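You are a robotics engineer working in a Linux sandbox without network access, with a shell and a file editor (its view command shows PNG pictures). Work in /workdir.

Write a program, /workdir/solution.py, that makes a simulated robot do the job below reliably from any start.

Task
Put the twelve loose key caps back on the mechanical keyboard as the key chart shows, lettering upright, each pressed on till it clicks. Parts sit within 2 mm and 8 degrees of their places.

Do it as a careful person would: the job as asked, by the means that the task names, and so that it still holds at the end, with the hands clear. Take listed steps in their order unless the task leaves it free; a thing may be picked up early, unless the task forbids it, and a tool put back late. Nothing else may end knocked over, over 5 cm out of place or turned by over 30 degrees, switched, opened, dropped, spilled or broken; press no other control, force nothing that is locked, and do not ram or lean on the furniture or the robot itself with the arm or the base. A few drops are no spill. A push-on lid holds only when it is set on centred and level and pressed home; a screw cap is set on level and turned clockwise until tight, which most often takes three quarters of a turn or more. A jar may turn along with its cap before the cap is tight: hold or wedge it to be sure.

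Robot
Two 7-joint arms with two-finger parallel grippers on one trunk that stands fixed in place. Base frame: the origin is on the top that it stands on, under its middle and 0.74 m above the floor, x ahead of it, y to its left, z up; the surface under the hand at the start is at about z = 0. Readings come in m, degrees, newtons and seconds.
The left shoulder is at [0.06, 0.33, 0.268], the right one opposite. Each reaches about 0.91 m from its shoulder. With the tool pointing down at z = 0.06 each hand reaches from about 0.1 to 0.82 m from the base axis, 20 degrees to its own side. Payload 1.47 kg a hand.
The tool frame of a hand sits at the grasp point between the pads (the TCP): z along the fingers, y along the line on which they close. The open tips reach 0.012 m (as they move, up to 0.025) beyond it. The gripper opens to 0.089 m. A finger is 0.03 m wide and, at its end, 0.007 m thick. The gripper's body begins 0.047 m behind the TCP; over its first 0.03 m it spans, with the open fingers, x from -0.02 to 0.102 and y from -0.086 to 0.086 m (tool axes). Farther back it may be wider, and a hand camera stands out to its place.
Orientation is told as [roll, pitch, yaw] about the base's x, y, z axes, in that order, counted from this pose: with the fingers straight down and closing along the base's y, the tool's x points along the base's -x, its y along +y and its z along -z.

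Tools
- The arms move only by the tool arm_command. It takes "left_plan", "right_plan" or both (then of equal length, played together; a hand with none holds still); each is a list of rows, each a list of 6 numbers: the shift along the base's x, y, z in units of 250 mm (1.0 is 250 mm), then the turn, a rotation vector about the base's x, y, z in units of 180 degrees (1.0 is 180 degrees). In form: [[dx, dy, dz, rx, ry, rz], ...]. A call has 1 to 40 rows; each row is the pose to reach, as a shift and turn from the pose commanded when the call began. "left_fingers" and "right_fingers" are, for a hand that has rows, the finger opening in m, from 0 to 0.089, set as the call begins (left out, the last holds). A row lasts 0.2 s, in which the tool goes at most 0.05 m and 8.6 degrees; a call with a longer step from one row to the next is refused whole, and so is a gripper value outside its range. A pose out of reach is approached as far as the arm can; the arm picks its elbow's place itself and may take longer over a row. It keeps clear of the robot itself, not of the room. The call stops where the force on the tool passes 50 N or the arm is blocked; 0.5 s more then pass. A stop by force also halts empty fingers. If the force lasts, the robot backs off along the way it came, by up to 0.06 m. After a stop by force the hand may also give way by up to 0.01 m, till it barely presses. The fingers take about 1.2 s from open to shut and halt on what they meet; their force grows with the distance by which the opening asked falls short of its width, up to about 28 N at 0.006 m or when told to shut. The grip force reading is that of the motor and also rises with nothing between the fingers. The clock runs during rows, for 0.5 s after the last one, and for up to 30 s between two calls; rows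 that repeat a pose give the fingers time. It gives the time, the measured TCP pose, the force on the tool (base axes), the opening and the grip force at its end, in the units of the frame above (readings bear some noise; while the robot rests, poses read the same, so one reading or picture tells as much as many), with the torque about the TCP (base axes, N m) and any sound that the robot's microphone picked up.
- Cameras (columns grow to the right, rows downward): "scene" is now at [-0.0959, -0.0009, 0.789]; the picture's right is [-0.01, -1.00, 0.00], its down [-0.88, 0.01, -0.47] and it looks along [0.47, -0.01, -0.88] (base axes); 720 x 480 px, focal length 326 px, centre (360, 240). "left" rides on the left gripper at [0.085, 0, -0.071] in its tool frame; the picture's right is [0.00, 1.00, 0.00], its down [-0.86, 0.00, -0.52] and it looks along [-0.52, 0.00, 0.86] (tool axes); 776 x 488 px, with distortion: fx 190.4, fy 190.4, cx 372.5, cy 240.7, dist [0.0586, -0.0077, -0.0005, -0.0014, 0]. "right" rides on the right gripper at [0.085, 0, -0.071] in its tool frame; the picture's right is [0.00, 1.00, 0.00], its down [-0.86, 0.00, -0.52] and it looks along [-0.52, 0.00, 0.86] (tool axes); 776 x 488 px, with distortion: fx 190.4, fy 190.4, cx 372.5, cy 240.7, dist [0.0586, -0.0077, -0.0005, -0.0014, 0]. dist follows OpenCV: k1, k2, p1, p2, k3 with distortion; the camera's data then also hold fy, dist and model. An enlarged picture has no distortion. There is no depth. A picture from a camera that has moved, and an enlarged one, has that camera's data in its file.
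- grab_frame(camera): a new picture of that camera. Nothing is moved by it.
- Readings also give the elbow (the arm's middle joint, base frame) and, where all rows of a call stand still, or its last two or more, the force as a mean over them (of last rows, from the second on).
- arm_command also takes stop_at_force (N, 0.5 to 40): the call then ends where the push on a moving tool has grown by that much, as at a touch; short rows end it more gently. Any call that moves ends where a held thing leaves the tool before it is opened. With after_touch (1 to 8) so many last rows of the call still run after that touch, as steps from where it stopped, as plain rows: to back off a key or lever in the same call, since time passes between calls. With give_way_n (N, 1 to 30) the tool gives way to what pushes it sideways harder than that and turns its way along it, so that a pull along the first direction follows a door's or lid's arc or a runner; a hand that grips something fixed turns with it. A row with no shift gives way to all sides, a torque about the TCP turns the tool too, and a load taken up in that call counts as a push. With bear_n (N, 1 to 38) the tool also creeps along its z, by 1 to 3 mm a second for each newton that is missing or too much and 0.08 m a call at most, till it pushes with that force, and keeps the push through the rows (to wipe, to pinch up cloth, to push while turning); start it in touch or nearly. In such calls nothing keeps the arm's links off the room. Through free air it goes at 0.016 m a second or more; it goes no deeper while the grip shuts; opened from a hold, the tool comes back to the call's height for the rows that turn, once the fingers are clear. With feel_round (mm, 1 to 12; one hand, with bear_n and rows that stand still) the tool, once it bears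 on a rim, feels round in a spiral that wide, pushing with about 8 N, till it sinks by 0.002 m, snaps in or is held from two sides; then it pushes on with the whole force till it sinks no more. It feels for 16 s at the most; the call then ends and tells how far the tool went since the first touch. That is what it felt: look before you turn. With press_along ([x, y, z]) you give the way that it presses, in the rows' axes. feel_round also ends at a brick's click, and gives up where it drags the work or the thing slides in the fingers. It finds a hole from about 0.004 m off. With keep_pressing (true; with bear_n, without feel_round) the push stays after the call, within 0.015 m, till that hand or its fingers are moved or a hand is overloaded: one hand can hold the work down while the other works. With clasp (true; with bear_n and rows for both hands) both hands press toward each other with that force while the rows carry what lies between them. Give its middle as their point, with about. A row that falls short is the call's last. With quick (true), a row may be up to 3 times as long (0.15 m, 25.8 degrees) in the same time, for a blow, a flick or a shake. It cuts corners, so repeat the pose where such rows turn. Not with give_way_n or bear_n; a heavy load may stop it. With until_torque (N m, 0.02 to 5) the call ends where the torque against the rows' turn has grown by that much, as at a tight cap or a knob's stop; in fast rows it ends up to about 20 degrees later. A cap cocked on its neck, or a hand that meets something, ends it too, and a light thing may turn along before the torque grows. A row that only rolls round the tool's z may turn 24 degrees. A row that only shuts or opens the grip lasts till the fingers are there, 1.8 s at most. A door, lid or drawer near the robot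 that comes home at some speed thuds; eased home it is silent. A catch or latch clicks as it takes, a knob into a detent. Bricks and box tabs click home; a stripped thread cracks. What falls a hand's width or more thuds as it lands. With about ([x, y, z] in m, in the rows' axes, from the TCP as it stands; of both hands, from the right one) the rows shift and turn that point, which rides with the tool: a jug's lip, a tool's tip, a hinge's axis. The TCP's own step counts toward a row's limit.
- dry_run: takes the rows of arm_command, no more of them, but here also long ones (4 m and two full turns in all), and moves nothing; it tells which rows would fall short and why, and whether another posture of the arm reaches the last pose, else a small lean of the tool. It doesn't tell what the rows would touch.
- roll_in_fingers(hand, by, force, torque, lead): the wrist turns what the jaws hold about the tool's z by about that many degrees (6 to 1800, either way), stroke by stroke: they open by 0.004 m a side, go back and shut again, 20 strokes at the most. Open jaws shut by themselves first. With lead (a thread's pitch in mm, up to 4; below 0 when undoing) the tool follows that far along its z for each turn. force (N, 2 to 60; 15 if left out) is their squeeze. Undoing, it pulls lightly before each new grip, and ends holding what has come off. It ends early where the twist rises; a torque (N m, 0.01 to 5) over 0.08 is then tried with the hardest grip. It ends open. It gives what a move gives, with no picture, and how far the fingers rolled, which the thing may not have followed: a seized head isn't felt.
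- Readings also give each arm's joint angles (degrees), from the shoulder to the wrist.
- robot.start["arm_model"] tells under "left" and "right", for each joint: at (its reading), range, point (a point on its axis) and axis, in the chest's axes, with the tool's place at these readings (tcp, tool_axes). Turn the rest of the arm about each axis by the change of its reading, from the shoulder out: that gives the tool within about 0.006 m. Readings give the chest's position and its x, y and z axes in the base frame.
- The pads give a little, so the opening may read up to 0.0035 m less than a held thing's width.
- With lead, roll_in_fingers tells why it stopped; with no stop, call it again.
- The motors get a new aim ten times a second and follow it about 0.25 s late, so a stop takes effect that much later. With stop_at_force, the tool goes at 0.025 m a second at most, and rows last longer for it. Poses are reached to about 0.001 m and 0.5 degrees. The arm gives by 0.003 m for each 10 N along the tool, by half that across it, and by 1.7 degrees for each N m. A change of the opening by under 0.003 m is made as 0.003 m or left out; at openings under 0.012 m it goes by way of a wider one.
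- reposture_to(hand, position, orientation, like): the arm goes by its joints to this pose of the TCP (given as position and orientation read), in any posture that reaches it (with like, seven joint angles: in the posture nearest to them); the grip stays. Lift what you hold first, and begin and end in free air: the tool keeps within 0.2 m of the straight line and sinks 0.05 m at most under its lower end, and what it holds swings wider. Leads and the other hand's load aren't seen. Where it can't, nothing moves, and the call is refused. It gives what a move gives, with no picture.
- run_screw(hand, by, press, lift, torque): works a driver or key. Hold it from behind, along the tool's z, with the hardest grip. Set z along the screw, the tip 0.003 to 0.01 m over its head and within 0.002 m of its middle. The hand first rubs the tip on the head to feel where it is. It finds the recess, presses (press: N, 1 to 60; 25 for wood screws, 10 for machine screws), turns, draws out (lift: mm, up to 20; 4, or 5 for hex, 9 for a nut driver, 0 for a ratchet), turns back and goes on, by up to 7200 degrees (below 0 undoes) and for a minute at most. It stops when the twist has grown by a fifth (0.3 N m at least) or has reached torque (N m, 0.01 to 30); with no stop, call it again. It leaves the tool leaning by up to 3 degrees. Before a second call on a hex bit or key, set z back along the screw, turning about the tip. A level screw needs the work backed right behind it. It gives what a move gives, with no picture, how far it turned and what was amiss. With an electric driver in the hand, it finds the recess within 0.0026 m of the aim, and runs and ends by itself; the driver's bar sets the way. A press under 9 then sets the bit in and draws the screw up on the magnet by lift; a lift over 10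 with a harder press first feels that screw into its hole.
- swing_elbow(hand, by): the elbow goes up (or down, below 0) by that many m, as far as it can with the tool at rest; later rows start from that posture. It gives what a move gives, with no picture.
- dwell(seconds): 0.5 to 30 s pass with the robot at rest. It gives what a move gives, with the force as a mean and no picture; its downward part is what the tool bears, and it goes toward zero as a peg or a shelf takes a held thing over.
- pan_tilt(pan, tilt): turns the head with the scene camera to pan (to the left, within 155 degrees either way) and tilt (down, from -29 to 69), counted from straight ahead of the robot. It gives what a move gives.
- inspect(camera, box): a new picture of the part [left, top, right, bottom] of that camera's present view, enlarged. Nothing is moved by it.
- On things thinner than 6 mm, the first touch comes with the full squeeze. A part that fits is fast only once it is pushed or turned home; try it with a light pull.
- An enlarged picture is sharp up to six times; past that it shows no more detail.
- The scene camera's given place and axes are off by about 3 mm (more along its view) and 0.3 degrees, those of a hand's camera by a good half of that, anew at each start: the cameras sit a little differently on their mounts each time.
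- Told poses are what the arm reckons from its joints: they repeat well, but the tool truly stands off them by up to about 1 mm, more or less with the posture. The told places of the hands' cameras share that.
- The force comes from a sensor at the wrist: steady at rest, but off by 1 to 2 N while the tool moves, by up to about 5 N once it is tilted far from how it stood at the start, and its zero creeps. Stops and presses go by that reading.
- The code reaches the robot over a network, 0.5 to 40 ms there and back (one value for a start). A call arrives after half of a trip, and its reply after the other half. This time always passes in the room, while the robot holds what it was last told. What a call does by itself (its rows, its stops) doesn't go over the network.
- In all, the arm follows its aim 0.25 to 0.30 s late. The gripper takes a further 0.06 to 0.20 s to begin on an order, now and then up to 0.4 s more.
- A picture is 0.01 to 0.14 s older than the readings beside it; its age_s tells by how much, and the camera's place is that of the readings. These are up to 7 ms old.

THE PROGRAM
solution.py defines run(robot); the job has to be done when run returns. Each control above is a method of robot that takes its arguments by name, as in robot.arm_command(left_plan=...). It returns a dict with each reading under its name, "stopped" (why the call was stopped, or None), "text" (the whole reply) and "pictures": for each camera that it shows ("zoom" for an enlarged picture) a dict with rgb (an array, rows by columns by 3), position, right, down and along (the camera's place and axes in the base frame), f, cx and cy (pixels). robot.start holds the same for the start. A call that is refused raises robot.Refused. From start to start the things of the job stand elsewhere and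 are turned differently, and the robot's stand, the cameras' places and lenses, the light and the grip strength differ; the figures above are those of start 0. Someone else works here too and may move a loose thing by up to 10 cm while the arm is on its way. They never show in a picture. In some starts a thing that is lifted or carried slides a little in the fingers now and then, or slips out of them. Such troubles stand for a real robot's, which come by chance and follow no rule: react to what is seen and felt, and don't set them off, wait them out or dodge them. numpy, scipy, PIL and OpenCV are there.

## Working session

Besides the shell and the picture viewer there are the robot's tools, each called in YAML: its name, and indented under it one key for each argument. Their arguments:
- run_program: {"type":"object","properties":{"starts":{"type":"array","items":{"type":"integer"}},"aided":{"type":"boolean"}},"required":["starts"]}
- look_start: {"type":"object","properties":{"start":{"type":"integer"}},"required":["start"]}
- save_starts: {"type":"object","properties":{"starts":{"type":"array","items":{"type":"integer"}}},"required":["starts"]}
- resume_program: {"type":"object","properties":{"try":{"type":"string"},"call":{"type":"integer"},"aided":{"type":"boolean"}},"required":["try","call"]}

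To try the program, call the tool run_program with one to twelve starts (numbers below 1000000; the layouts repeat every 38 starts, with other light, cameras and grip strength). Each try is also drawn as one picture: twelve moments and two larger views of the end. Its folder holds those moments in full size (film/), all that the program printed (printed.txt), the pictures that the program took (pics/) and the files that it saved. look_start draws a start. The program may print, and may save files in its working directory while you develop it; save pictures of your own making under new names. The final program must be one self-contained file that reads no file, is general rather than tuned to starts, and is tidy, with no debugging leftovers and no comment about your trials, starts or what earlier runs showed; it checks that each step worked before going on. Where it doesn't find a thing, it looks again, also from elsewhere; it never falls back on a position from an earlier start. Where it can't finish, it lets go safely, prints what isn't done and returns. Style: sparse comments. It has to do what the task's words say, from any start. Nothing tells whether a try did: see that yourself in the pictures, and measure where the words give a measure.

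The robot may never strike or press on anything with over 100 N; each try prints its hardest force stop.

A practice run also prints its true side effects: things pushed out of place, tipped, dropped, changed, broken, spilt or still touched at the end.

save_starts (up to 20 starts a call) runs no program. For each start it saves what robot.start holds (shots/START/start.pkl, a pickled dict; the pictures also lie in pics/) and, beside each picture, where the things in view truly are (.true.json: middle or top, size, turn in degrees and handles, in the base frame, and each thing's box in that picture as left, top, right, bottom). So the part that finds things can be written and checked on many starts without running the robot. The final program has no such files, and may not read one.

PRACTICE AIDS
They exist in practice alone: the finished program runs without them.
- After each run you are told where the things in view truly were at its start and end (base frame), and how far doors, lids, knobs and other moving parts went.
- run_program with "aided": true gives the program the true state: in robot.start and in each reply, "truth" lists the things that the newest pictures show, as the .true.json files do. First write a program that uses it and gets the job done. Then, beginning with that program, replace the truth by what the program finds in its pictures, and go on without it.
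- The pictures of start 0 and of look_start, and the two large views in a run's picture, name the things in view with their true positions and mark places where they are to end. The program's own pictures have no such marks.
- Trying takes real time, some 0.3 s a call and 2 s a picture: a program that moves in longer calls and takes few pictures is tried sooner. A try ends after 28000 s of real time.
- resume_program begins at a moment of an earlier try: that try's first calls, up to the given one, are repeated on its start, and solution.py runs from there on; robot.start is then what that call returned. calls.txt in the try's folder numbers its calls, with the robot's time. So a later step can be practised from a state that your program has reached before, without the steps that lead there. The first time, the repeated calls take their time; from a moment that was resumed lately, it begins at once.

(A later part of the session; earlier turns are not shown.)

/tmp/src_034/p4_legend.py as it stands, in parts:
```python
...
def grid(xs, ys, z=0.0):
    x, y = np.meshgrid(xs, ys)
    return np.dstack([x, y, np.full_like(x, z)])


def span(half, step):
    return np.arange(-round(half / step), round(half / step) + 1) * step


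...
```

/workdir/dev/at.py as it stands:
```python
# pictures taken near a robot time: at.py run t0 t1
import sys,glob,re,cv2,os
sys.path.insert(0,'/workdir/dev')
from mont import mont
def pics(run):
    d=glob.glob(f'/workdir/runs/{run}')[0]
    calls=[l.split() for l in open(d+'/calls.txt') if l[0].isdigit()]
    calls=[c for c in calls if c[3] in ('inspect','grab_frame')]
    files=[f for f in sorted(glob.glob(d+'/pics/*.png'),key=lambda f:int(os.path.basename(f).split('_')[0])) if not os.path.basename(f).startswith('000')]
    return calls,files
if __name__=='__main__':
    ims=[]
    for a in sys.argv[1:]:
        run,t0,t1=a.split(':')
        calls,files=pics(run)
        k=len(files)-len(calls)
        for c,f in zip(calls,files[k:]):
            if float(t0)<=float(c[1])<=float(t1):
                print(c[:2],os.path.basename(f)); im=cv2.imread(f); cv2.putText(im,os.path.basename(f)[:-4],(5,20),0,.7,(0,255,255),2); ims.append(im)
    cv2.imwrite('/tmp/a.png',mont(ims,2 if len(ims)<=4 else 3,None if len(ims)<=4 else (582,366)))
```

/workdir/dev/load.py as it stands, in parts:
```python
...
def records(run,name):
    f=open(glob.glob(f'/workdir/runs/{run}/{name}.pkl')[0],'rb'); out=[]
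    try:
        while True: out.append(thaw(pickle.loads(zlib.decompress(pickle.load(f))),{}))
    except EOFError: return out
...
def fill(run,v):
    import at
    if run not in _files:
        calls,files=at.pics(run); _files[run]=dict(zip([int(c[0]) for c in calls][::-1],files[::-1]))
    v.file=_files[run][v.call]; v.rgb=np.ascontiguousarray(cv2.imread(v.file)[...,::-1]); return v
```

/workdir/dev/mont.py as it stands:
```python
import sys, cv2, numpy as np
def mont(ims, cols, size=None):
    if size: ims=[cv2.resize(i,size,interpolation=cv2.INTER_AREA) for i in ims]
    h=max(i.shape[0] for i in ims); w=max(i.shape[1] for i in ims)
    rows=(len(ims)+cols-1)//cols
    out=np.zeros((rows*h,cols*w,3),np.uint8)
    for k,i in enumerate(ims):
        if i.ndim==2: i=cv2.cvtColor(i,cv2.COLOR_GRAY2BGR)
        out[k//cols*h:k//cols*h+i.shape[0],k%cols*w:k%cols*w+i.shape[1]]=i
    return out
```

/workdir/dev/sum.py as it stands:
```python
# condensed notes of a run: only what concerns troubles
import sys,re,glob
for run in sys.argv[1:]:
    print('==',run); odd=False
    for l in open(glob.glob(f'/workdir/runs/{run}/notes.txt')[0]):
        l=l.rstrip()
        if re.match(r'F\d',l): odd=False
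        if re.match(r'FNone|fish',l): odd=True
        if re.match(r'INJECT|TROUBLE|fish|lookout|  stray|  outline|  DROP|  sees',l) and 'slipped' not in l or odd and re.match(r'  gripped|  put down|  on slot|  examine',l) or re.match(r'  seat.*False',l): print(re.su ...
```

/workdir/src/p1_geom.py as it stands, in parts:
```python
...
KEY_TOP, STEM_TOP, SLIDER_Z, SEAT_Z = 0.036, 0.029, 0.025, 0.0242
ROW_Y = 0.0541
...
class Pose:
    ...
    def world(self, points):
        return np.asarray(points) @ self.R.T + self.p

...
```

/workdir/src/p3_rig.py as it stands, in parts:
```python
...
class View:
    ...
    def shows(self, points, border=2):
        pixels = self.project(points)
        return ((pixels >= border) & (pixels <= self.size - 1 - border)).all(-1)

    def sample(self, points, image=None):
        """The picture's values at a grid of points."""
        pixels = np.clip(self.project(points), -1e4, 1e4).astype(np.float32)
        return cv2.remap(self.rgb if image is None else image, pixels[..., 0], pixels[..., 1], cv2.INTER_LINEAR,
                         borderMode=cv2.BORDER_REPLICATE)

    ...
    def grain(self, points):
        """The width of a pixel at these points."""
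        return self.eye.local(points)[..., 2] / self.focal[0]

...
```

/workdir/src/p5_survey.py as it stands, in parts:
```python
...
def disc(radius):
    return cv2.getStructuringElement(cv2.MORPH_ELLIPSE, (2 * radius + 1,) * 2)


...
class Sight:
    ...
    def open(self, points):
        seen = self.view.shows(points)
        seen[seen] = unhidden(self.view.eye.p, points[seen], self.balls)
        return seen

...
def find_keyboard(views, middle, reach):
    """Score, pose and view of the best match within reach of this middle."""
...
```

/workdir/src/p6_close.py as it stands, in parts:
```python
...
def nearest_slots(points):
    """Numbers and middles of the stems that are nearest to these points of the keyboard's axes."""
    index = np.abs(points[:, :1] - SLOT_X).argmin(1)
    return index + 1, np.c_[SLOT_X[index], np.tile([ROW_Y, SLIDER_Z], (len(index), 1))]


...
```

```bash
cd /workdir; python3 dev/sum.py 039_start2 | grep -v "^  *sees\|^ sees" | cut -c1-110 | awk '/^lookout/{n++; if(n>6) next} {print}' | head -60; grep -c "^lookout" runs/039_start2/notes.txt; grep -n "^F\|^survey\|^TROUBLE" runs/039_start2/notes.txt | cut -c1-170
```

```text
== 039_start2
 outline 0 0.38 [ 1.4 -9. 0. ] -90
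 outline 180 0.11 [-23.7 21. 0. ] 15
 outline 180 0.12 [-28.2 -6.3 0. ] 140
 outline 0 0.38 [ 0.8 -9.2 0. ] -90
 examine 11 0.985 0.158 [2.3 2.1 0. ] -4.1
 outline 180 0.1 [ 19.5 -23. 0. ] -15
lookout [0.3261 0.0482 0.22 ] right
lookout [ 0.3261 -0.1118 0.22 ] right
lookout [0.1661 0.0482 0.22 ] right
lookout [ 0.1661 -0.1118 0.22 ] right
lookout [0.4861 0.0482 0.22 ] left
 outline 101 0.25 [ 27.9 -22.7 -0. ] 100
lookout [0.3261 0.2082 0.22 ] right
 outline 101 0.15 [-23. 27.1 -0. ] -10
 outline 101 0.21 [ 30.4 -16.7 0. ] 25
 outline 101 0.17 [13.4 25.1 0. ] -90
 outline 101 0.25 [ 2.7 18.9 0. ] -180
 examine 11 0.969 0.147 [-2.1 0.6 0. ] -4.0
 outline 180 0.14 [-23.1 -20.6 0. ] -15
 outline 180 0.18 [21.2 23.9 0. ] 15
 outline 101 0.27 [31.4 6.5 0. ] 110
 outline 101 0.13 [14.8 28.5 0. ] -90
 outline 101 0.25 [ 1.9 22.1 0. ] -180
 examine 11 0.972 0.148 [-0.2 -0.6 0. ] -84.0
 outline 101 0.25 [-4.8 16.2 0. ] -20
 outline 101 0.17 [13.9 25. 0. ] -90
 outline 101 0.25 [ 4.3 16.2 0. ] -180
 examine 11 0.970 0.147 [-1.4 0.7 0. ] -84.0
 outline 101 0.21 [-13.7 -23.2 0. ] -115
 examine 4 0.977 0.100 [1.4 0. 0. ] 0.5
 outline 101 0.06 [22.9 27.9 0. ] -170
 outline 101 0.23 [35.1 -6.9 0. ] 5
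TROUBLE the left arm finds no way
 outline 0 0.12 [-31. 0.3 0. ] 100
 outline 101 0.1 [-16.4 27.9 0. ] -90
 outline 101 0.25 [ 2.6 22. 0. ] -180
 outline 180 0.11 [ 24.1 -28.2 -0. ] -35
 outline 0 0.7 [ 7.3 -9.2 0. ] -15
 examine 10 0.980 0.178 [ 7.4 -9.1 0. ] -76.1
 outline 101 0.14 [ 23.9 -27.4 0. ] -95
 outline 0 0.39 [ 4.5 -8.5 0. ] 0
 outline 101 0.24 [-26.9 22.7 0. ] -5
 outline 101 0.14 [-24.2 25.6 -0. ] -5
 outline 101 0.18 [ 7.5 -29.4 0. ] 140
 outline 101 0.06 [35.6 15.4 0. ] -25
 outline 180 0.05 [ 3. 48.9 -0. ] -15
 outline 180 0.17 [ 23.8 -21.3 0. ] 15
 outline 180 0.04 [18.8 45.4 0. ] -10
 outline 101 0.19 [-22.4 -19.3 0. ] 175
 outline 101 0.16 [-24.8 8.6 0. ] 175
 examine 5 0.966 0.068 [-4.6 -3.4 0. ] 166.5
 outline 101 0.17 [12.7 25.3 -0. ] -80
 outline 101 0.06 [-38. -13.1 0. ] 10
TROUBLE no clear way for the right arm
 outline 101 0.16 [12.3 31.2 0. ] 120
 outline 0 0.41 [ 5.4 -5.3 0. ] 0
 outline 101 0.15 [ 25.6 -24. 0. ] 170
 seat 2 nb [] rubbed 0 nudge [0. 0.] False
TROUBLE the stem for F6 does not show
53
7:survey 0.8362 [ 0.2301 -0.0016  0.    ] -89.9395 True [(0, 0.26), (1, 0.96), (2, 0.99), (3, 1.0), (4, 0.98), (5, 1.0), (6, 0.99), (7, 0.99), (8, 1.0), (9, 1.0), (10, 1.
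9:FNone None [0.4284 0.1333 0.    ] -80 180 62 30 0 0.034 False right [ 75.  76.  -1.  40. -48. 104. 131.] 437
13:FNone None [ 0.2021 -0.2351  0.    ] 0 90 0 0 0 0.03 False left [ 51.  36.  30.  99. -22.  51.  -0.] 0
18:F7 0 [ 0.1619 -0.2699  0.    ] 128 90 -12 0 0 0.034 False left [ 55.  36.  25. 100.  -5.  42. 116.] 0
27:F7 0 [ 0.26 -0.25  0.  ] 150 0 0 0 0.0 0.03 False left [ 48.  42.  29.  90. -24.  55.  55.] 0
49:FNone None [0.4423 0.2785 0.    ] 155 90 0 0 0 0.03 False left [  8.   1.  -0. 146.  -0.  33.  73.] 0
55:survey 0.8289 [ 0.2297 -0.0017  0.    ] -89.9279 True [(0, 0.26), (1, 0.97), (2, 0.99), (3, 1.0), (4, 0.98), (5, 1.0), (6, 0.99), (8, 1.0), (9, 1.0), (10, 1.0), (11, 1
57:FNone None [0.4287 0.1334 0.    ] -80 180 62 30 0 0.034 False right [ 75.  76.  -1.  40. -48. 104. 131.] 434
62:FNone None [ 0.2218 -0.4095  0.    ] -45 90 24 0 0 0.034 False left [ 59.  63.  23.  55.   1.  54. -67.] 3
67:FNone None [ 0.2024 -0.2343  0.    ] 0 0 0 0 0 0.03 False left [ 51.  36.  30.  99. -22.  51. -90.] 0
93:FNone None [0.0139 0.747  0.    ] 5 270 0 0 0 0.03 False left [-65.   7. -31. 139.   7.  35.  -6.] 0
107:FNone None [0.4584 0.3188 0.    ] -5 180 0 0 0 0.03 False left [  2.   3.   0. 143.  -0.  34.  -3.] 0
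112:FNone None [0.0155 0.8042 0.    ] 10 270 0 0 0 0.03 False left [-66.  17. -30. 126.  14.  39.  -5.] 0
121:FNone None [ 0.2306 -0.1984  0.    ] 0 90 0 0 0 0.03 False left [ 46.  31.  30. 107. -20.  47.  -4.] 37
126:FNone None [-0.1439 -0.1447  0.    ] 0 270 0 0 0 0.03 False right [112. -23.  30. 167.  20.  35.  34.] 36
131:FNone None [ 0.2271 -0.4089  0.    ] -45 180 -24 0 0 0.034 False right [ 24. -27. -61. 160. -20.  60.  30.] 27
145:FNone None [ 0.0191  0.6763 -0.    ] 0 270 0 0 0 0.03 False left [-65.  -7. -32. 153.  -7.  33.  -2.] 0
149:FNone None [ 0.0447  1.0008 -0.    ] 0 0 0 0 0 0.03 False left [-91.  50.  -0.  69.  -0.  61.  89.] 0
157:FNone None [-0.074   0.0238 -0.    ] 0 180 54 -15 0 0.034 False left [ 17. -36. 128. 131. -15.  63. 137.] 60
161:FNone None [ 0.2351 -0.2033  0.    ] 0 90 0 0 0 0.03 False left [ 46.  32.  30. 105. -21.  48.  -5.] 18
165:FNone None [-0.1441 -0.1456  0.    ] 0 270 0 0 0 0.03 False right [113. -23.  30. 167.  20.  35.  34.] 37
170:FNone None [ 0.2241 -0.4077  0.    ] 35 90 -24 0 0 0.034 False right [ 19. -30. -60. 162. -19.  59.  36.] 28
174:FNone None [-0.0747 -0.0044  0.    ] 165 0 54 0 0 0.034 False left [ 11. -37. 130. 127. -17.  62. 136.] 137
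179:FNone None [ 0.2363 -0.1988  0.    ] 0 90 0 0 0 0.03 False left [ 45.  31.  30. 106. -20.  48.  -5.] 36
185:FNone None [-0.1459 -0.137   0.    ] 0 270 0 0 0 0.03 False right [111. -21.  30. 165.  19.  35.  34.] 23
190:FNone None [ 0.2255 -0.4087  0.    ] 35 90 -24 0 0 0.034 False right [ 19. -29. -60. 162. -18.  59.  35.] 3
194:FNone None [0.0295 0.0607 0.    ] -20 90 62 -15 0 0.034 False right [  46.   70.   51.   74.  -12.  107. -136.] 190
198:FNone None [ 0.114  -0.1707  0.    ] 14 90 12 0 0 0.034 False left [ 31.  22.  52. 132. -40.  27.  38.] 2
203:FNone None [ 0.2601 -0.2223  0.    ] 0 90 0 0 0 0.03 False left [ 45.  37.  30.  98. -22.  51.  -6.] 0
207:FNone None [0.3976 0.0192 0.    ] 135 270 0 -30 0 0.034 False left [  17.   14.   26.  130.  -10.   38. -115.] 39
215:FNone None [-0.119  0.033  0.   ] 120 180 -24 0 0 0.034 False left [108.  -9.  25. 159. -43.  28. -69.] 57
220:TROUBLE the left arm finds no way
224:survey 0.8222 [ 0.2297 -0.0021  0.    ] -89.9581 True [(0, 0.22), (0, 0.27), (0, 0.35), (0, 0.47), (1, 0.97), (2, 0.99), (3, 1.0), (4, 1.0), (5, 1.0), (6, 0.99), (8, 
226:FNone None [-0.119  0.033  0.   ] 120 180 -34 0 0 0.034 False left [115.  -6.  25. 158. -59.  37. -49.] 29
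240:FNone None [ 0.2401 -0.207  -0.    ] 0 90 0 0 0 0.03 False left [ 46.  33.  30. 104. -21.  49.  -5.] 4
244:FNone None [-0.144 -0.144  0.   ] 0 270 0 0 0 0.03 False right [112. -23.  30. 167.  19.  35.  34.] 35
249:FNone None [ 0.0828  0.614  -0.    ] -5 0 -12 0 0 0.034 False left [-50. -24. -50. 164. -11.  35.  87.] 0
254:FNone None [0.4241 0.1835 0.    ] -30 270 0 0 0 0.03 False left [-10.   2.  32. 144.  -2.  34.  83.] 39
259:FNone None [0.3599 0.0559 0.    ] 0 270 0 0 0 0.03 False left [ 11.   5.  31. 142.  -4.  34. 136.] 0
263:FNone None [0.4261 0.1333 0.    ] 0 180 62 -30 0 0.034 False right [ 60.  56.  24.  83. -75.  93. 142.] 454
268:FNone None [0.1341 0.0839 0.    ] 0 180 0 0 0 0.03 False right [ 48.   7.  31. 139.  -7.  35.  85.] 14
272:FNone None [0.3897 0.2757 0.    ] 175 0 0 0 0 0.03 False right [ 46.  59.  29.  59. -27.  68.  78.] 0
276:FNone None [-0.0411 -0.0762  0.    ] -145 0 44 0 0 0.034 False right [ 93.  -5.  56. 159. -46.  54. 150.] 39
280:FNone None [-0.0998  0.2249  0.    ] 70 0 -24 0 0 0.034 False left [110. -17.  25. 161.  19.  58.   9.] 25
285:FNone None [ 0.0792  1.107  -0.    ] 5 90 -24 -30 0 0.034 False left [-92.  55.   1.  69.  17.  36. 142.] 36
297:FNone None [ 0.0461  0.9045 -0.    ] 0 270 0 0 0 0.03 False left [-91.  31.   0. 102.  -0.  47.  -1.] 0
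301:FNone None [ 0.016   1.1062 -0.    ] 0 90 -24 0 0 0.034 False left [-123.   65.   48.   70.  -58.   43. -156.] 41
318:FNone None [-0.1306  0.2157 -0.    ] 50 0 -24 0 0 0.034 False left [ 94. -11.  50. 153.  15.  59.   1.] 3
325:FNone None [ 0.4611  0.1805 -0.    ] 10 270 -12 0 0 0.034 False left [ 41.   5. -25. 142.  27.  30.  94.] 29
329:FNone None [-0.0084 -0.1794  0.    ] 25 180 -34 0 0 0.034 False left [ 59.  19.  28. 130.  50.  30.  66.] 3
333:FNone None [ 0.4104 -0.3092  0.    ] -5 90 0 0 0 0.03 False right [  3.  -5.  -0. 153.   0.  33.  98.] 35
338:FNone None [-0.0852  0.1653  0.    ] -150 0 0 0 0 0.034 False right [ 57.  34.  54. 115. -36.  49. 101.] 82
344:TROUBLE no clear way for the right arm
348:survey 0.8299 [ 0.2296 -0.0024  0.    ] -89.9753 True [(0, 0.01), (0, 0.1), (0, 0.16), (0, 0.2), (0, 0.22), (0, 0.27), (0, 0.35), (0, 0.47), (1, 0.97), (2, 0.99), (3,
358:FNone None [0.6136 0.4845 0.    ] 15 0 0 0 0 0.03 False left [ 10.  35. -30. 101.  21.  50. 166.] 84
366:FNone None [0.4261 0.1301 0.    ] 0 180 62 -30 0 0.034 False right [ 60.  55.  24.  84. -75.  92. 142.] 448
376:FNone None [0.6079 0.3265 0.    ] 0 0 0 0 0 0.03 False left [ -27.   30.   30.  109.  -20.   47. -166.] 67
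382:survey 0.8236 [ 0.2297 -0.0022  0.    ] -89.9549 True [(0, 0.26), (1, 0.97), (2, 0.99), (3, 1.0), (4, 0.98), (5, 1.0), (6, 0.99), (8, 1.0), (9, 1.0), (10, 1.0), (11, 
384:F10 0 [0.4307 0.1792 0.    ] -106 0 0 0 0.0 0.03 False left [ 22.   3.  -0. 143.  -0.  34.  96.] 13
404:F2 0 [0.3292 0.1947 0.    ] -113 0 0 0 0.0 0.03 False left [ 27. -15.  -0. 162.  -0.  32.  93.] 20
418:F2 0 [0.35 0.2  0.  ] -60 0 0 0 0.0 0.03 False left [ 24. -11.   0. 159.  -0.  32. 144.] 0
438:F9 0 [0.2878 0.3181 0.    ] -72 0 0 0 0.005 0.03 False left [ 23. -37. -30. 175. -27.  41. 128.] 86
457:F3 0 [ 0.3522 -0.2903  0.    ] -33 180 0 0 0.005 0.03 False left [65. 55.  0. 60. -0. 65. 32.] 0
477:F6 0 [0.2209 0.2536 0.    ] 154 0 0 0 0.005 0.03 False right [ 74.  36.   0.  93.  -0.  51. 100.] 0
486:TROUBLE the stem for F6 does not show
493:survey 0.7603 [0.2294 0.0047 0.    ] -89.6204 True [(0, 0.26), (1, 0.97), (4, 0.98), (5, 1.0), (6, 1.0), (8, 1.0), (11, 1.0), (12, 1.0)]
495:F6 0 [ 0.3491  0.204  -0.    ] -60 180 0 0 -0.005 0.03 False left [ 23. -13.   0. 160.  -0.  32. -37.] 0
516:F4 0 [ 0.1176 -0.1676  0.    ] 14 0 12 0 0 0.034 False left [ 33.  27.  47. 122. -11.  39. -81.] 0
525:F4 0 [ 0.29 -0.25  0.  ] 60 0 0 0 -0.005 0.03 False left [ 46.  43.  29.  87. -24.  56. -38.] 0
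536:TROUBLE a cap slipped out of the fingers
540:survey 0.7514 [0.2292 0.0047 0.    ] -89.5852 True [(0, 0.36), (1, 0.97), (5, 1.0), (8, 1.0), (11, 1.0), (12, 1.0)]
562:FNone None [0.4284 0.1299 0.    ] 0 90 62 45 0 0.034 False right [ 75.  66.   0.  58. -50.  96. 134.] 442
566:FNone None [ 0.2255 -0.2344  0.    ] 0 90 0 0 0 0.03 False left [ 49.  37.  30.  98. -22.  51.  -2.] 0
571:FNone None [-0.1436 -0.1815  0.    ] 0 270 0 0 0 0.03 False right [120. -29.  29. 171.  23.  37.  38.] 87
576:FNone None [0.4299 0.2749 0.    ] 160 0 0 0 0 0.03 False left [  8.  -1.   0. 148.  -0.  33. -12.] 0
588:survey 0.7501 [0.2292 0.0047 0.    ] -89.5871 True [(1, 0.97), (5, 1.0), (8, 1.0), (11, 1.0), (12, 1.0)]
594:FNone None [ 0.2524 -0.1952 -0.    ] -15 90 0 0 0.01 0.034 False left [ 48.  32.  25. 104. -18.  48. -23.] 33
607:FNone None [ 0.6124  0.2734 -0.    ] -55 90 0 0 0 0.03 False left [   6.   27.   -0.  107.   -0.   45. -139.] 17
620:FNone None [ 0.2804 -0.1994  0.    ] 0 90 0 0 0 0.03 False left [ 42.  34.  30. 102. -21.  50.  -9.] 35
625:FNone None [-0.1427 -0.0928  0.    ] 0 270 0 0 0 0.03 False right [102. -14.  31. 160.  14.  33.  31.] 1
630:FNone None [0.3461 0.0182 0.    ] 95 180 0 0 0 0.03 False right [ 51.  11.  -0. 132.   0.  37. -44.] 0
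635:FNone None [0.1008 0.6652 0.    ] 20 0 -24 0 0 0.034 False left [-96.  -9.   1. 160.  48.  32.  64.] 42
645:FNone None [0.5238 0.3469 0.    ] -180 0 0 0 0 0.03 False left [ -2.  13.   0. 129.  -0.  38.  -2.] 0
650:FNone None [-0.0055 -0.1763  0.    ] 15 0 44 0 0 0.034 False left [  24.   39.   57.  127.   24.   32. -111.] 30
654:FNone None [ 0.5404 -0.485   0.    ] 140 0 0 0 0 0.03 False right [-18.  19.   0. 120.   0.  41.  22.] 0
660:FNone None [0.0381 0.7945 0.    ] 5 270 0 0 0 0.03 False left [-62.  15. -30. 129.  12.  38.  -7.] 0
675:FNone None [ 0.0414  0.663  -0.    ] 0 270 0 0 0 0.03 False left [-63. -10. -32. 156. -10.  33.   4.] 0
679:FNone None [ 0.0771  0.9848 -0.    ] 0 0 -12 0 0 0.034 False left [-77.  50. -25.  74.  34.  64.  70.] 24
698:FNone None [ 0.5452 -0.329   0.    ] -180 270 -12 0 0 0.034 False right [ -6.  17.   0. 123.  18.  42.  71.] 13
702:FNone None [ 0.3662 -0.1174  0.    ] 15 90 0 0 0 0.03 False right [  3.  -2.  32. 148.   2.  33. 109.] 0
706:FNone None [-0.0084  0.2568  0.    ] -45 90 -34 15 0 0.034 False left [102. -20.  26. 166.  11.  66.  -4.] 83
722:FNone None [ 0.2456 -0.2097  0.    ] -5 90 0 0 0 0.03 False left [ 45.  34.  30. 102. -21.  49. -10.] 2
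726:FNone None [0.1064 0.5985 0.    ] 5 0 -24 0 0 0.034 False left [-99. -19.   1. 167.  40.  40.  54.] 18
730:FNone None [ 0.429   0.1295 -0.    ] 5 90 62 45 0 0.034 False right [ 62.  64.  25.  67. -71. 101. 140.] 438
735:FNone None [ 0.2649 -0.2331  0.    ] 0 90 0 0 0 0.03 False left [ 46.  39.  29.  94. -23.  53.  -6.] 0
740:FNone None [0.417  0.2758 0.    ] 165 0 0 0 0 0.03 False left [  9.  -3.   0. 151.  -0.  33.  -6.] 0
744:FNone None [ 0.3317 -0.0146  0.    ] 95 90 0 0 0 0.03 False left [ 21.  11.  31. 135.  -9.  36.  64.] 3
748:FNone None [0.125  0.1989 0.    ] 0 180 -24 0 0 0.034 False right [ 50.  32.  26. 106.  12.  52.  65.] 5
753:FNone None [-0.143   0.3222  0.    ] -100 180 0 0 0 0.034 False left [-91. -35. -72. 158. 131. -46. -41.] 48
758:FNone None [0.2335 0.5071 0.    ] -20 270 62 30 0 0.034 False left [ -2.  48.  29. 151. 111. -75.  24.] 48
762:FNone None [0.0301 0.7797 0.    ] -10 0 0 0 0 0.03 False left [-63.  13. -31. 132.  11.  37.  68.] 0
766:FNone None [0.4237 0.1372 0.    ] 0 270 -34 45 0.003 0.034 False right [ 49.  48.  25.  80. -51.  79. -45.] 39
771:FNone None [ 0.3674 -0.1162  0.    ] 15 90 0 0 0 0.03 False left [ 28.  29.  30. 110. -19.  46.  -6.] 0
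776:FNone None [ 0.1853 -0.4181  0.    ] -10 180 -34 0 0 0.034 False right [  2.  -9. -26. 158. -12.  65.  -4.] 3
781:FNone None [0.0137 0.2158 0.    ] 40 270 34 0 0 0.034 False right [  96.   35.  -26.  114. -101.  -42.   60.] 3
785:FNone None [ 0.1244 -0.0597  0.    ] -75 270 0 0 0 0.03 False left [ 49.   3.  32. 144.  -2.  34.  97.] 14
798:FNone None [0.0716 0.568  0.    ] 10 0 0 0 0 0.03 False left [-65. -33. -30. 173. -25.  39. 120.] 68
802:FNone None [0.4291 0.1269 0.    ] 0 180 62 -30 0.003 0.034 False right [ 60.  55.  24.  84. -75.  92. 143.] 441
807:FNone None [0.3912 0.2713 0.    ] 175 0 0 0 0 0.03 False right [ 45.  58.  29.  61. -26.  67.  78.] 0
816:FNone None [-0.0729 -0.1327 -0.    ] 70 270 0 0 0 0.03 False right [102. -33.  30. 173.  25.  39. -53.] 99
821:FNone None [-0.0129  0.1369  0.    ] 0 0 0 0 0 0.034 False right [ 41.  28.  60. 126. -35.  45. -56.] 67
825:FNone None [-0.0183 -0.0761  0.    ] 40 0 -12 15 0 0.034 False right [ 115.  -29.   -2.  175.  -23.   29. -102.] 207
829:FNone None [0.3426 0.2577 0.    ] 0 180 0 0 0 0.03 False left [ 14. -17.  -0. 164.  -0.  33.  14.] 0
834:FNone None [0.1244 0.1851 0.    ] 175 180 12 0 0 0.034 False right [ 27.  37.  55. 114. -25.  47. -81.] 26
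839:FNone None [ 0.3247 -0.2289  0.    ] 0 90 0 0 0 0.03 False left [ 42.  43.  29.  88. -24.  56. -11.] 0
853:FNone None [0.3208 0.1386 0.    ] 0 180 0 0 0 0.03 False left [  6. -12.  32. 158.  12.  33.  28.] 38
858:FNone None [ 0.2227 -0.2309  0.    ] -30 180 0 0 0 0.03 False left [ 49.  36.  30.  99. -22.  51.  58.] 0
862:FNone None [0.192  0.4005 0.    ] 35 270 12 15 0 0.034 False right [ 67.  67.  23.  43. -12.  66. -61.] 12
868:FNone None [0.2407 0.2567 0.    ] 0 0 0 0 0 0.03 False right [ 50.  42.  29.  90. -24.  55. -93.] 0
872:FNone None [-0.0931  0.089   0.    ] 25 270 0 0 0 0.03 False left [  96.  -20.   30.  165.   18.   34. -135.] 126
881:FNone None [ 0.0313  0.9409 -0.    ] 0 270 0 0 0 0.03 False left [-70.  41. -29.  90.  23.  55. -17.] 0
885:FNone None [ 0.0044  0.6382 -0.    ] 0 270 0 0 0 0.03 False left [-71. -14. -31. 160. -13.  33.  -1.] 0
899:FNone None [ 0.2224 -0.4026  0.    ] 40 90 -24 0 0 0.034 False right [-34. -17.   0. 163.   8.  57.  11.] 8
904:FNone None [-0.0878 -0.1214  0.    ] -120 90 0 0 0 0.03 False right [102. -28.  29. 170.  23.  37. -40.] 44
908:FNone None [0.0055 0.0918 0.    ] 0 180 -34 15 0 0.034 False right [ 79.  19.   0. 124.  36.  59.  40.] 56
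912:FNone None [-0.1451  0.1219  0.    ] 0 90 0 0 0 0.03 False left [108. -19.  30. 164.  17.  34.  32.] 11
919:FNone None [-0.1421  0.0853  0.    ] 80 0 0 0 0 0.03 False left [100. -13.  31. 159.  13.  33.  20.] 0
923:FNone None [-0.0974 -0.2286  0.    ] -40 0 -24 0 0 0.034 False right [ 99. -19.  48. 159.  18.  60. -10.] 12
940:FNone None [ 0.3205  0.2158 -0.    ] 0 90 0 0 0 0.03 False left [ -2. -21.  30. 165.  18.  34. -79.] 2
945:FNone None [ 0.323   0.0617 -0.    ] 0 0 0 0 0 0.03 False left [  14.   -1.   32.  148.    1.   33. -135.] 30
949:FNone None [-0.0934  0.163  -0.    ] 25 270 0 0 0 0.034 False right [ 58.  34.  54. 115. -36.  49.  17.] 61
954:FNone None [0.3868 0.1499 0.    ] -10 0 0 0 0 0.03 False right [  31.   36.   30.  100.  -22.   50. -100.] 0
958:TROUBLE the right arm finds no way
962:survey 0.7506 [0.2293 0.0047 0.    ] -89.5815 True [(0, 0.14), (0, 0.17), (0, 0.19), (0, 0.2), (0, 0.21), (0, 0.21), (0, 0.29), (0, 0.33), (0, 0.34), (0, 0.34), (0, 0
968:FNone None [0.0073 0.4771 0.    ] -5 270 -24 0 0 0.034 False left [-47. -36. -58. 164. -36.  69.  15.] 21
972:FNone None [ 0.3812 -0.2802  0.    ] -10 0 0 0 0 0.03 False right [  39.  -12.  -32.  158.  -11.   33. -153.] 0
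977:FNone None [ 0.5966 -0.3816  0.    ] 65 180 0 0 0 0.03 False right [ 22.  28. -30. 111.  19.  46. -84.] 0
990:FNone None [ 0.0305  0.7348 -0.    ] 0 270 0 0 0 0.03 False left [-62.   5. -31. 142.   4.  34.  -7.] 0
994:FNone None [ 0.0047  0.997  -0.    ] 0 270 0 0 0 0.03 False left [-77.  53. -29.  69.  26.  64. -17.] 0
1008:survey 0.7506 [0.2293 0.0047 0.    ] -89.5836 True [(1, 0.97), (5, 1.0), (8, 1.0), (11, 1.0), (12, 1.0)]
1010:F5 0 [-0.0117 -0.1807  0.    ] -168 180 44 0 0 0.034 False left [  35.   34.   47.  123.   33.   38. -119.] 3
1019:F5 0 [ 0.29 -0.25  0.  ] -120 180 0 0 -0.005 0.03 False left [ 68.  39.  -0.  88.  -0.  53. -52.] 0
1039:F8 0 [-0.0012  0.2515  0.    ] 50 0 -34 0 0 0.034 False left [106. -20.  26. 166.   8.  66.  -8.] 125
1048:F8 0 [0.35 0.2  0.  ] 90 180 0 0 0.005 0.03 False left [ 52. -14. -31. 159. -13.  33. 123.] 0
1068:F11 0 [ 0.2262 -0.407   0.    ] -49 180 -24 0 0 0.034 False right [-10. -17. -25. 161.  -0.  57.  17.] 3
1078:F11 0 [ 0.29 -0.31  0.  ] -30 180 0 0 0.005 0.03 False right [  4. -31.  -0. 175.   0.  37.  34.] 81
1099:F12 0 [ 0.3689 -0.1139  0.    ] 20 0 0 0 -0.005 0.03 False right [   3.    0.   32.  147.   -0.   33. -165.] 39
1148:F1 0 [0.1926 0.4119 0.    ] 141 180 24 0 0 0.034 False right [ 61.  64.  24.  53.   2.  57. -71.] 3
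1157:F1 0 [0.26 0.32 0.  ] 180 0 0 0 0.005 0.03 False right [72. 53.  0. 64. -0. 63. 72.] 0
```

```bash
cd /workdir && sed -n '477,494p;525,561p' runs/039_start2/notes.txt | cut -c1-190; sed -n 20,152p src/p5_survey.py
```

```text
F6 0 [0.2209 0.2536 0.    ] 154 0 0 0 0.005 0.03 False right [ 74.  36.   0.  93.  -0.  51. 100.] 0
  travel left 1 2 off 0.6 t 1031.7
  travel right 1 2 off 1.0 t 1036.9
  examine 6 0.988 0.091 [ 1.  -4.1 -0. ] -0.2
  gripped 0.0157 28.1 [0.3 0.1 0.1] False
  in hand 6 0.966 p [-5.3  0.2 30.6] r -0.0 w 0.0157
@ 921 t 1049.6
  travel right 2 2 off 2.1 t 1053.8
  row [1, 4, 5] [ 0.4 -0.5  0.4] -1.0 -89.85
TROUBLE the stem for F6 does not show
@ 925 t 1053.8 back off
@ 925 t 1053.8
  travel right 1 1 off 2.3 t 1056.0
  put down [0.35 0.2  0.  ] -60.0 [-0.3 -0.2 -0.3]
@ 932 t 1065.3
  travel right 3 3 off 0.3 t 1072.6
survey 0.7603 [0.2294 0.0047 0.    ] -89.6204 True [(0, 0.26), (1, 0.97), (4, 0.98), (5, 1.0), (6, 1.0), (8, 1.0), (11, 1.0), (12, 1.0)]
@ 944 t 1072.6
F4 0 [ 0.29 -0.25  0.  ] 60 0 0 0 -0.005 0.03 False left [ 46.  43.  29.  87. -24.  56. -38.] 0
  travel left 1 1 off 0.3 t 1145.1
  examine 4 0.978 0.100 [ 0.3 -0.5  0. ] -0.0
  gripped 0.0157 27.2 [-0.2  0.1  0. ] False
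  in hand 4 0.964 p [ 5.1  0.2 30.5] r -0.7 w 0.0157
@ 1010 t 1152.7
  travel left 2 2 off 3.0 t 1157.8
  row [1, 4] [ 0.4 -0.6  0.4] -1.2 -89.82
  in hand 4 0.888 p [ 7.1  0.2 30.5] r -0.7 w 0.0148
  seat 4 nb [-1] rubbed 0 nudge [0. 0.] False
  DROP at [0.2837 0.0648 0.0936] stopped in row 4 (left hand): the held thing left the tool; the commanded pose is now the measured one None
TROUBLE a cap slipped out of the fingers
@ 1018 t 1161.6 back off
@ 1019 t 1163.8
  travel left 1 2 off 0.3 t 1168.1
survey 0.7514 [0.2292 0.0047 0.    ] -89.5852 True [(0, 0.36), (1, 0.97), (5, 1.0), (8, 1.0), (11, 1.0), (12, 1.0)]
   vote 0.005 3 0.9257 [-0.068  0.054  0.03 ]
   vote 0.008 3 0.8994 [-0.068  0.054  0.033]
   vote 0.011 3 0.8552 [-0.068  0.053  0.036]
  stray [-0.068  0.054  0.025] ['scene', 'left', 'right']
@ 1029 t 1168.1
fish [-0.068  0.054  0.025] right 0.029 [-0.064   0.054   0.0302] [0. 0. 0.] 305 305
  travel right 1 2 off 0.5 t 1175.0
  row [1] [ 0.1  0.2 -0. ] -1.2 -89.82
  on slot 4 0.978 [ 0.6 -0.4  0. ] 4.7
  on slot 4 0.978 [ 0.6 -0.2  0. ] 4.7
  travel right 1 1 off 2.3 t 1179.2
     False [ 0.4 -0.1  9.3] [0. 0. 0.] 0.0
     False [ 0.1 -0.1  6.8] [ 0.   0.1 -0.1] 0.0
     False [-0.   0.1  5.7] [0.  0.  0.1] 0.0
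     False [ 0.1 -0.1  4.6] [-0.2 -0.1  0. ] 0.0
     False [0.3 0.  2.6] [-0.1  0.   0. ] 0.0
     False [-0.4  0.4  1.7] [-0.1 -0.1  2.6] 0.0
     False [-0.2  0.8  1.4] [-0.4 -0.6  4.1] 0.0
     True [-0.3  0.1  0.7] [-1.  0.  5.] 0.0
  on slot 4 0.971 [-0.1 -0.1  0. ] 4.8
@ 1053 t 1197.1


def disc(radius):
    return cv2.getStructuringElement(cv2.MORPH_ELLIPSE, (2 * radius + 1,) * 2)


def unhidden(eye, points, balls):
    """Which points no ball hides from the eye."""
    middles, radius = balls
    towards, far = middles - eye, norm(middles - eye)
    keep = far > radius + 0.012
    towards, edge = (towards / far[:, None])[keep], np.sqrt(1 - (radius[keep] / far[keep]) ** 2)
    rays = (points - eye).reshape(-1, 3).astype(np.float32)
    rays /= norm(rays)[:, None]
    clear = [(part @ towards.T.astype(np.float32) < edge).all(1) for part in np.array_split(rays, len(rays) // 4000 + 1)]
    return np.concatenate(clear).reshape(points.shape[:-1])


def unblocked(eye, points, room):
    """Which points neither the keyboard nor the chart hides from the eye."""
    rays = eye - points
    heights = (0.002, 0.012, 0.025, 0.05, 0.08, 0.11, 0.14, 0.16, 0.172)
    return np.all([room.to_things(points + rays * np.minimum(height / rays[..., 2:], 1)) > 0.003
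                   for height in heights], 0)


class Sight:
    """A plain picture of the desk, with what the robot hid of it."""

    def __init__(self, view, tint, balls):
        self.view, self.balls = view, balls
        self.off_desk = tint - blueness(view)

    def open(self, points):
        seen = self.view.shows(points)
        seen[seen] = unhidden(self.view.eye.p, points[seen], self.balls)
        return seen

    def desk(self, points):
        return (np.abs(self.view.sample(points, self.off_desk)) < 0.13) & self.view.shows(points)

    def bare(self, points):
        """Whether nothing but the desk shows at all these points."""
        return bool(self.view.shows(points).all() and (self.view.sample(points, self.off_desk) < 0.07).all())

    def spots(self, room):
        """Places of the small things that lie on the desk."""
        points = cv2.resize(room.cells(), None, fx=2, fy=2, interpolation=cv2.INTER_LINEAR) + TOP / 2
        off = np.clip(self.view.sample(points, self.off_desk), 0, 0.3)
        small = cv2.GaussianBlur(cv2.morphologyEx(off, cv2.MORPH_TOPHAT, disc(8)), (0, 0), 2)
        peaks = (small == cv2.dilate(small, disc(6))) & (small > 0.06)
        points = points[peaks][np.argsort(-small[peaks])]
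        return points[self.open(points) & unblocked(self.view.eye.p, points, room) & room.on_desk(points)]


def measure_desk(room, sights):
    """Takes the desk's far and side edges as walls."""
    points = room.cells()
    desk = cv2.morphologyEx(np.any([sight.desk(points) for sight in sights], 0).astype(np.uint8),
                            cv2.MORPH_OPEN, disc(2))
    xs, ys = points[desk.sum(1) > 12, 0, 0], points[0, desk.sum(0) > 12, 1]
    if not len(xs) or not len(ys):
        raise Trouble("the desk is not in view")
    room.desk = np.array([[xs.min(), ys.min()], [xs.max(), ys.max()]])


def scan(image, pattern, cell, middle, yaws):
    """Where the pattern matches best in a square top view round this middle: score and pose."""
    best, half = (-1.0, None), (len(image) - 1) / 2
    for yaw in yaws:
        turned = cv2.warpAffine(image, cv2.getRotationMatrix2D((half, half), float(yaw), 1), image.shape)
        scores = cv2.matchTemplate(turned, pattern, cv2.TM_CCOEFF_NORMED)
        _, score, _, corner = cv2.minMaxLoc(scores)
        if score > best[0]:
            offset = (corner + (np.array(pattern.shape[::-1]) - 1) / 2 - half) * cell
            best = score, Pose.flat(*middle[:2], yaw) * Pose.flat(*offset, 0)
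    return best


def keyboard_pattern(cell):
    points = grid(span(0.178, cell), span(0.068, cell), KEY_TOP - 0.003)
    x, y = points[..., 0] / PITCH + 9.125, points[..., 1] / PITCH
    shades, soft = np.zeros(x.shape, np.float32), max(cell, 0.005) / PITCH
    for row, begin, end, level in KEYS:
        inside = np.minimum(np.minimum(x - begin, end - x), 0.52 - np.abs(y - row))
        shades = np.maximum(shades, level * np.clip(inside / soft + 0.4, 0, 1))
    return points, shades.astype(np.float32)


def fit_keyboard(view, guess):
    points, shades = keyboard_pattern(0.002)
    return align(view, guess, points, shades, (10, 10, 0, 0, 0, 4))


def find_keyboard(views, middle, reach):
    """Score, pose and view of the best match within reach of this middle."""
    cell, found = 0.006, []
    points = grid(span(reach, cell) + middle[0], span(reach, cell) + middle[1], KEY_TOP)
    grain = np.random.default_rng(0).normal(0, 6, points.shape[:2]).astype(np.float32)
    for view in views:
        image = view.sample(points, cv2.GaussianBlur(view.gray, (0, 0), 1)) + grain
        _, guess = scan(image, keyboard_pattern(cell)[1], cell, middle, range(0, 360, 5))
        pose, score = fit_keyboard(view, guess)
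        found.append((score, pose, view))
    return max(found, key=lambda match: match[0])


def covered(room, sights, points):
    """1 where something covers the desk in every sight, -1 where the desk shows, 0 where it is hidden."""
    seen = [sight.open(points) & unblocked(sight.view.eye.p, points, room) for sight in sights]
    desk = np.any([sight.desk(points) for sight in sights], 0)
    return np.where(desk, -1, np.any(seen, 0)).astype(np.float32)


def find_chart(room, sights):
    """The tent card behind the keyboard, by the front and the ends of its foot."""
    cell, middle = 0.003, room.keyboard.world([0, 0.25, 0])
    room.chart = None
    points = grid(span(0.42, cell) + middle[0], span(0.42, cell) + middle[1])
    image = np.where(room.to_keyboard(points) < 0.02, -1, covered(room, sights, points)).astype(np.float32)
    foot = grid(span(CHART[0] / 2 + 0.03, cell), span(0.03, cell))
    pattern = np.float32((np.abs(foot[..., 0]) < CHART[0] / 2) & (foot[..., 1] > 0))
    score, front = scan(cv2.GaussianBlur(image, (0, 0), 1), pattern, cell, middle, room.keyboard.yaw + span(40, 1))
    if score > 0.75:
        room.chart = front * Pose.flat(0, CHART[1] / 2, 0)


def map_clutter(room, sights):
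    points = room.cells()
    room.clutter = None
    things = (covered(room, sights, points) > 0) & room.on_desk(points) & (room.to_things(points) > 0.015)
    things = cv2.morphologyEx(things.astype(np.uint8), cv2.MORPH_OPEN, disc(4))
    room.clutter = np.minimum(cv2.distanceTransform(1 - things, cv2.DIST_L2, 5) * room.CELL, 1)
```

```bash
cd /workdir && python3 dev/at.py 039_start2:1053:1054 039_start2:1157:1158.5 && cat > /tmp/k.py <<'EOF'
exec(open('/workdir/dev/load.py').read())
run='039_start2'; V=records(run,'views')
for lo,hi in ((5,16),(932,944),(1019,1029)):
    for v in V:
        if lo<=v.call<=hi and v.focal[0]<400:
            fill(run,v); s,p,_=find_keyboard([v],[.3,0],.8); print(v.call,v.name,round(s,3),p.p,round(p.yaw,2))
EOF
python3 /tmp/k.py; sed -n 30,75p src/p4_legend.py
```

```text
['925', '1053.9'] 985_zoom.png
['1014', '1157.9'] 1076_zoom.png
5 scene 0.829 [0.23   0.0044 0.    ] -89.82
10 scene 0.827 [0.23   0.0044 0.    ] -89.82
11 left 0.774 [0.2301 0.0001 0.    ] -89.71
12 right 0.836 [ 0.2301 -0.0016  0.    ] -89.94
938 scene 0.76 [0.2294 0.0047 0.    ] -89.62
939 left 0.724 [ 0.2291 -0.0002  0.    ] -89.66
940 right 0.755 [ 0.2292 -0.0016  0.    ] -89.8
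1023 scene 0.751 [0.2292 0.0047 0.    ] -89.59
1024 left 0.704 [0.2286 0.0002 0.    ] -89.63
1025 right 0.743 [ 0.2291 -0.0015  0.    ] -89.76
INK_CELL, INK_SIZE = 0.00005, 401
TOP = UP * CAP_HEIGHT


def grid(xs, ys, z=0.0):
    x, y = np.meshgrid(xs, ys)
    return np.dstack([x, y, np.full_like(x, z)])


def span(half, step):
    return np.arange(-round(half / step), round(half / step) + 1) * step


def standardise(values):
    values = values - values.mean(-1, keepdims=True)
    return values / (norm(values)[..., None] + 1e-6)


@functools.cache
def ink_map(number, blur):
    outlines, advance = [], 0
    for letter in f"F{number}":
        for outline in GLYPHS[letter].split("/"):
            outlines.append(np.array([point.split(",") for point in outline.split()], float) + [advance, 0])
        advance += 61.1 if letter == "F" else 55.6
    heights = np.concatenate(outlines)[:, 1]
    scale = min(0.00687 / np.ptp(heights), 0.0119 / advance)
    middle = [advance / 2, (heights.max() + heights.min()) / 2]
    fine = [(((outline - middle) * scale + [0, 0.00067]) / INK_CELL + INK_SIZE / 2) * 4 - 0.5 for outline in outlines]
    image = cv2.fillPoly(np.zeros((INK_SIZE * 4,) * 2, np.float32), [np.rint(x).astype(np.int32) for x in fine], 1)
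    image = cv2.resize(image, (INK_SIZE,) * 2, interpolation=cv2.INTER_AREA)
    return cv2.GaussianBlur(image, (0, 0), blur / INK_CELL)


def ink_at(number, blur, points):
    cells = np.moveaxis(points[..., 1::-1], -1, 0) / INK_CELL + INK_SIZE // 2
    return ndimage.map_coordinates(ink_map(number, round(blur, 4)), cells, order=1)


@functools.cache
def legend_bank():
    """Every legend at every turn, on a disc of half-millimetre cells."""
    points = grid(span(0.0065, 0.0005), span(0.0065, 0.0005))
    inside, yaws = norm(points) < 0.0066, np.arange(0, 360, 10)
    bank = [[ink_at(number, 0.0004, points[inside] @ turn("z", yaw)) for yaw in yaws] for number in NUMBERS]
    return inside, yaws, standardise(np.array(bank, np.float32))
```

View /tmp/a.png

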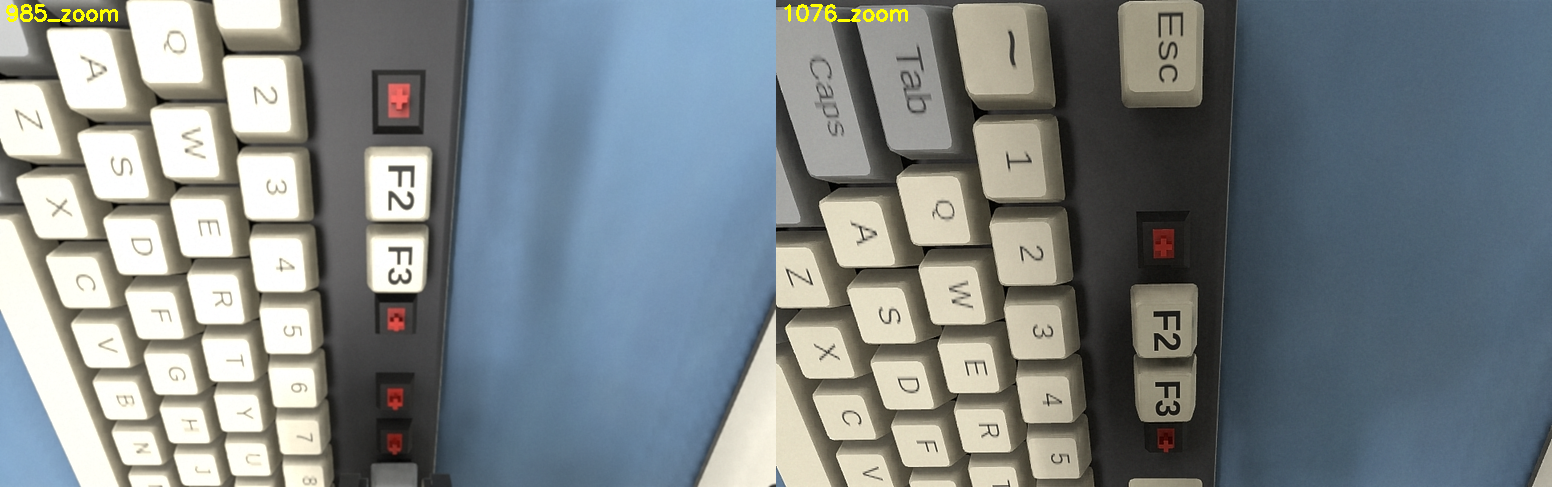

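```bash
cd /workdir && cat > /tmp/k.py <<'EOF'
exec(open('/workdir/dev/load.py').read())
import collections
def blobs(view,keyboard):
    cell = float(np.clip(view.grain(keyboard.world([0, ROW_Y, SLIDER_Z])), 0.0002, 0.0003))
    local = grid(span(0.17, cell), span(0.025, cell) + ROW_Y, SLIDER_Z)
    points = keyboard.world(local)
    rgb = cv2.GaussianBlur(view.sample(points).astype(np.float32), (0, 0), 1)
    shown = view.shows(points)
    red = (rgb[..., 0] - np.maximum(rgb[..., 1], rgb[..., 2]) > 0.25 * rgb[..., 0] + 4) & shown
    red = cv2.morphologyEx(red.astype(np.uint8), cv2.MORPH_CLOSE, disc(round(0.001 / cell)))
    labels, count = ndimage.label(ndimage.binary_fill_holes(red))
    cut = set(labels[cv2.erode(shown.astype(np.uint8), disc(1), borderValue=0) == 0])
    out=[]
    for label, box in enumerate(ndimage.find_objects(labels), 1):
        blob = local[box][labels[box] == label]
        n,s=nearest_slots(blob.mean(0)[None])
        out.append((int(n[0]),label in cut,round(len(blob)*cell**2*1e6),round(np.ptp(blob[:,0])*1000,1),((blob.mean(0)-s[0])*1000).round(1)[:2].tolist()))
    return out
run='039_start2'; V=records(run,'views'); S=records(run,'states')
for c in (925,1014):
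    v=fill(run,next(v for v in V if v.call==c)); kb=[s for k,s in S if k<=c][-1].room.keyboard
    print(c,blobs(v,kb))
EOF
python3 /tmp/k.py; grep -c "does not show" runs/*/notes.txt | grep -v ":0"
```

```text
925 [(5, False, 59, np.float64(9.9), [-0.0, 0.0]), (6, False, 65, np.float64(10.8), [0.2, -0.0]), (1, False, 43, np.float64(7.2), [-0.1, 0.0]), (4, False, 50, np.float64(8.4), [-0.1, 0.0])]
1014 [(1, False, 46, np.float64(7.5), [0.7, 0.4]), (4, False, 50, np.float64(9.0), [0.9, 0.4])]
runs/039_start2/notes.txt:1
```

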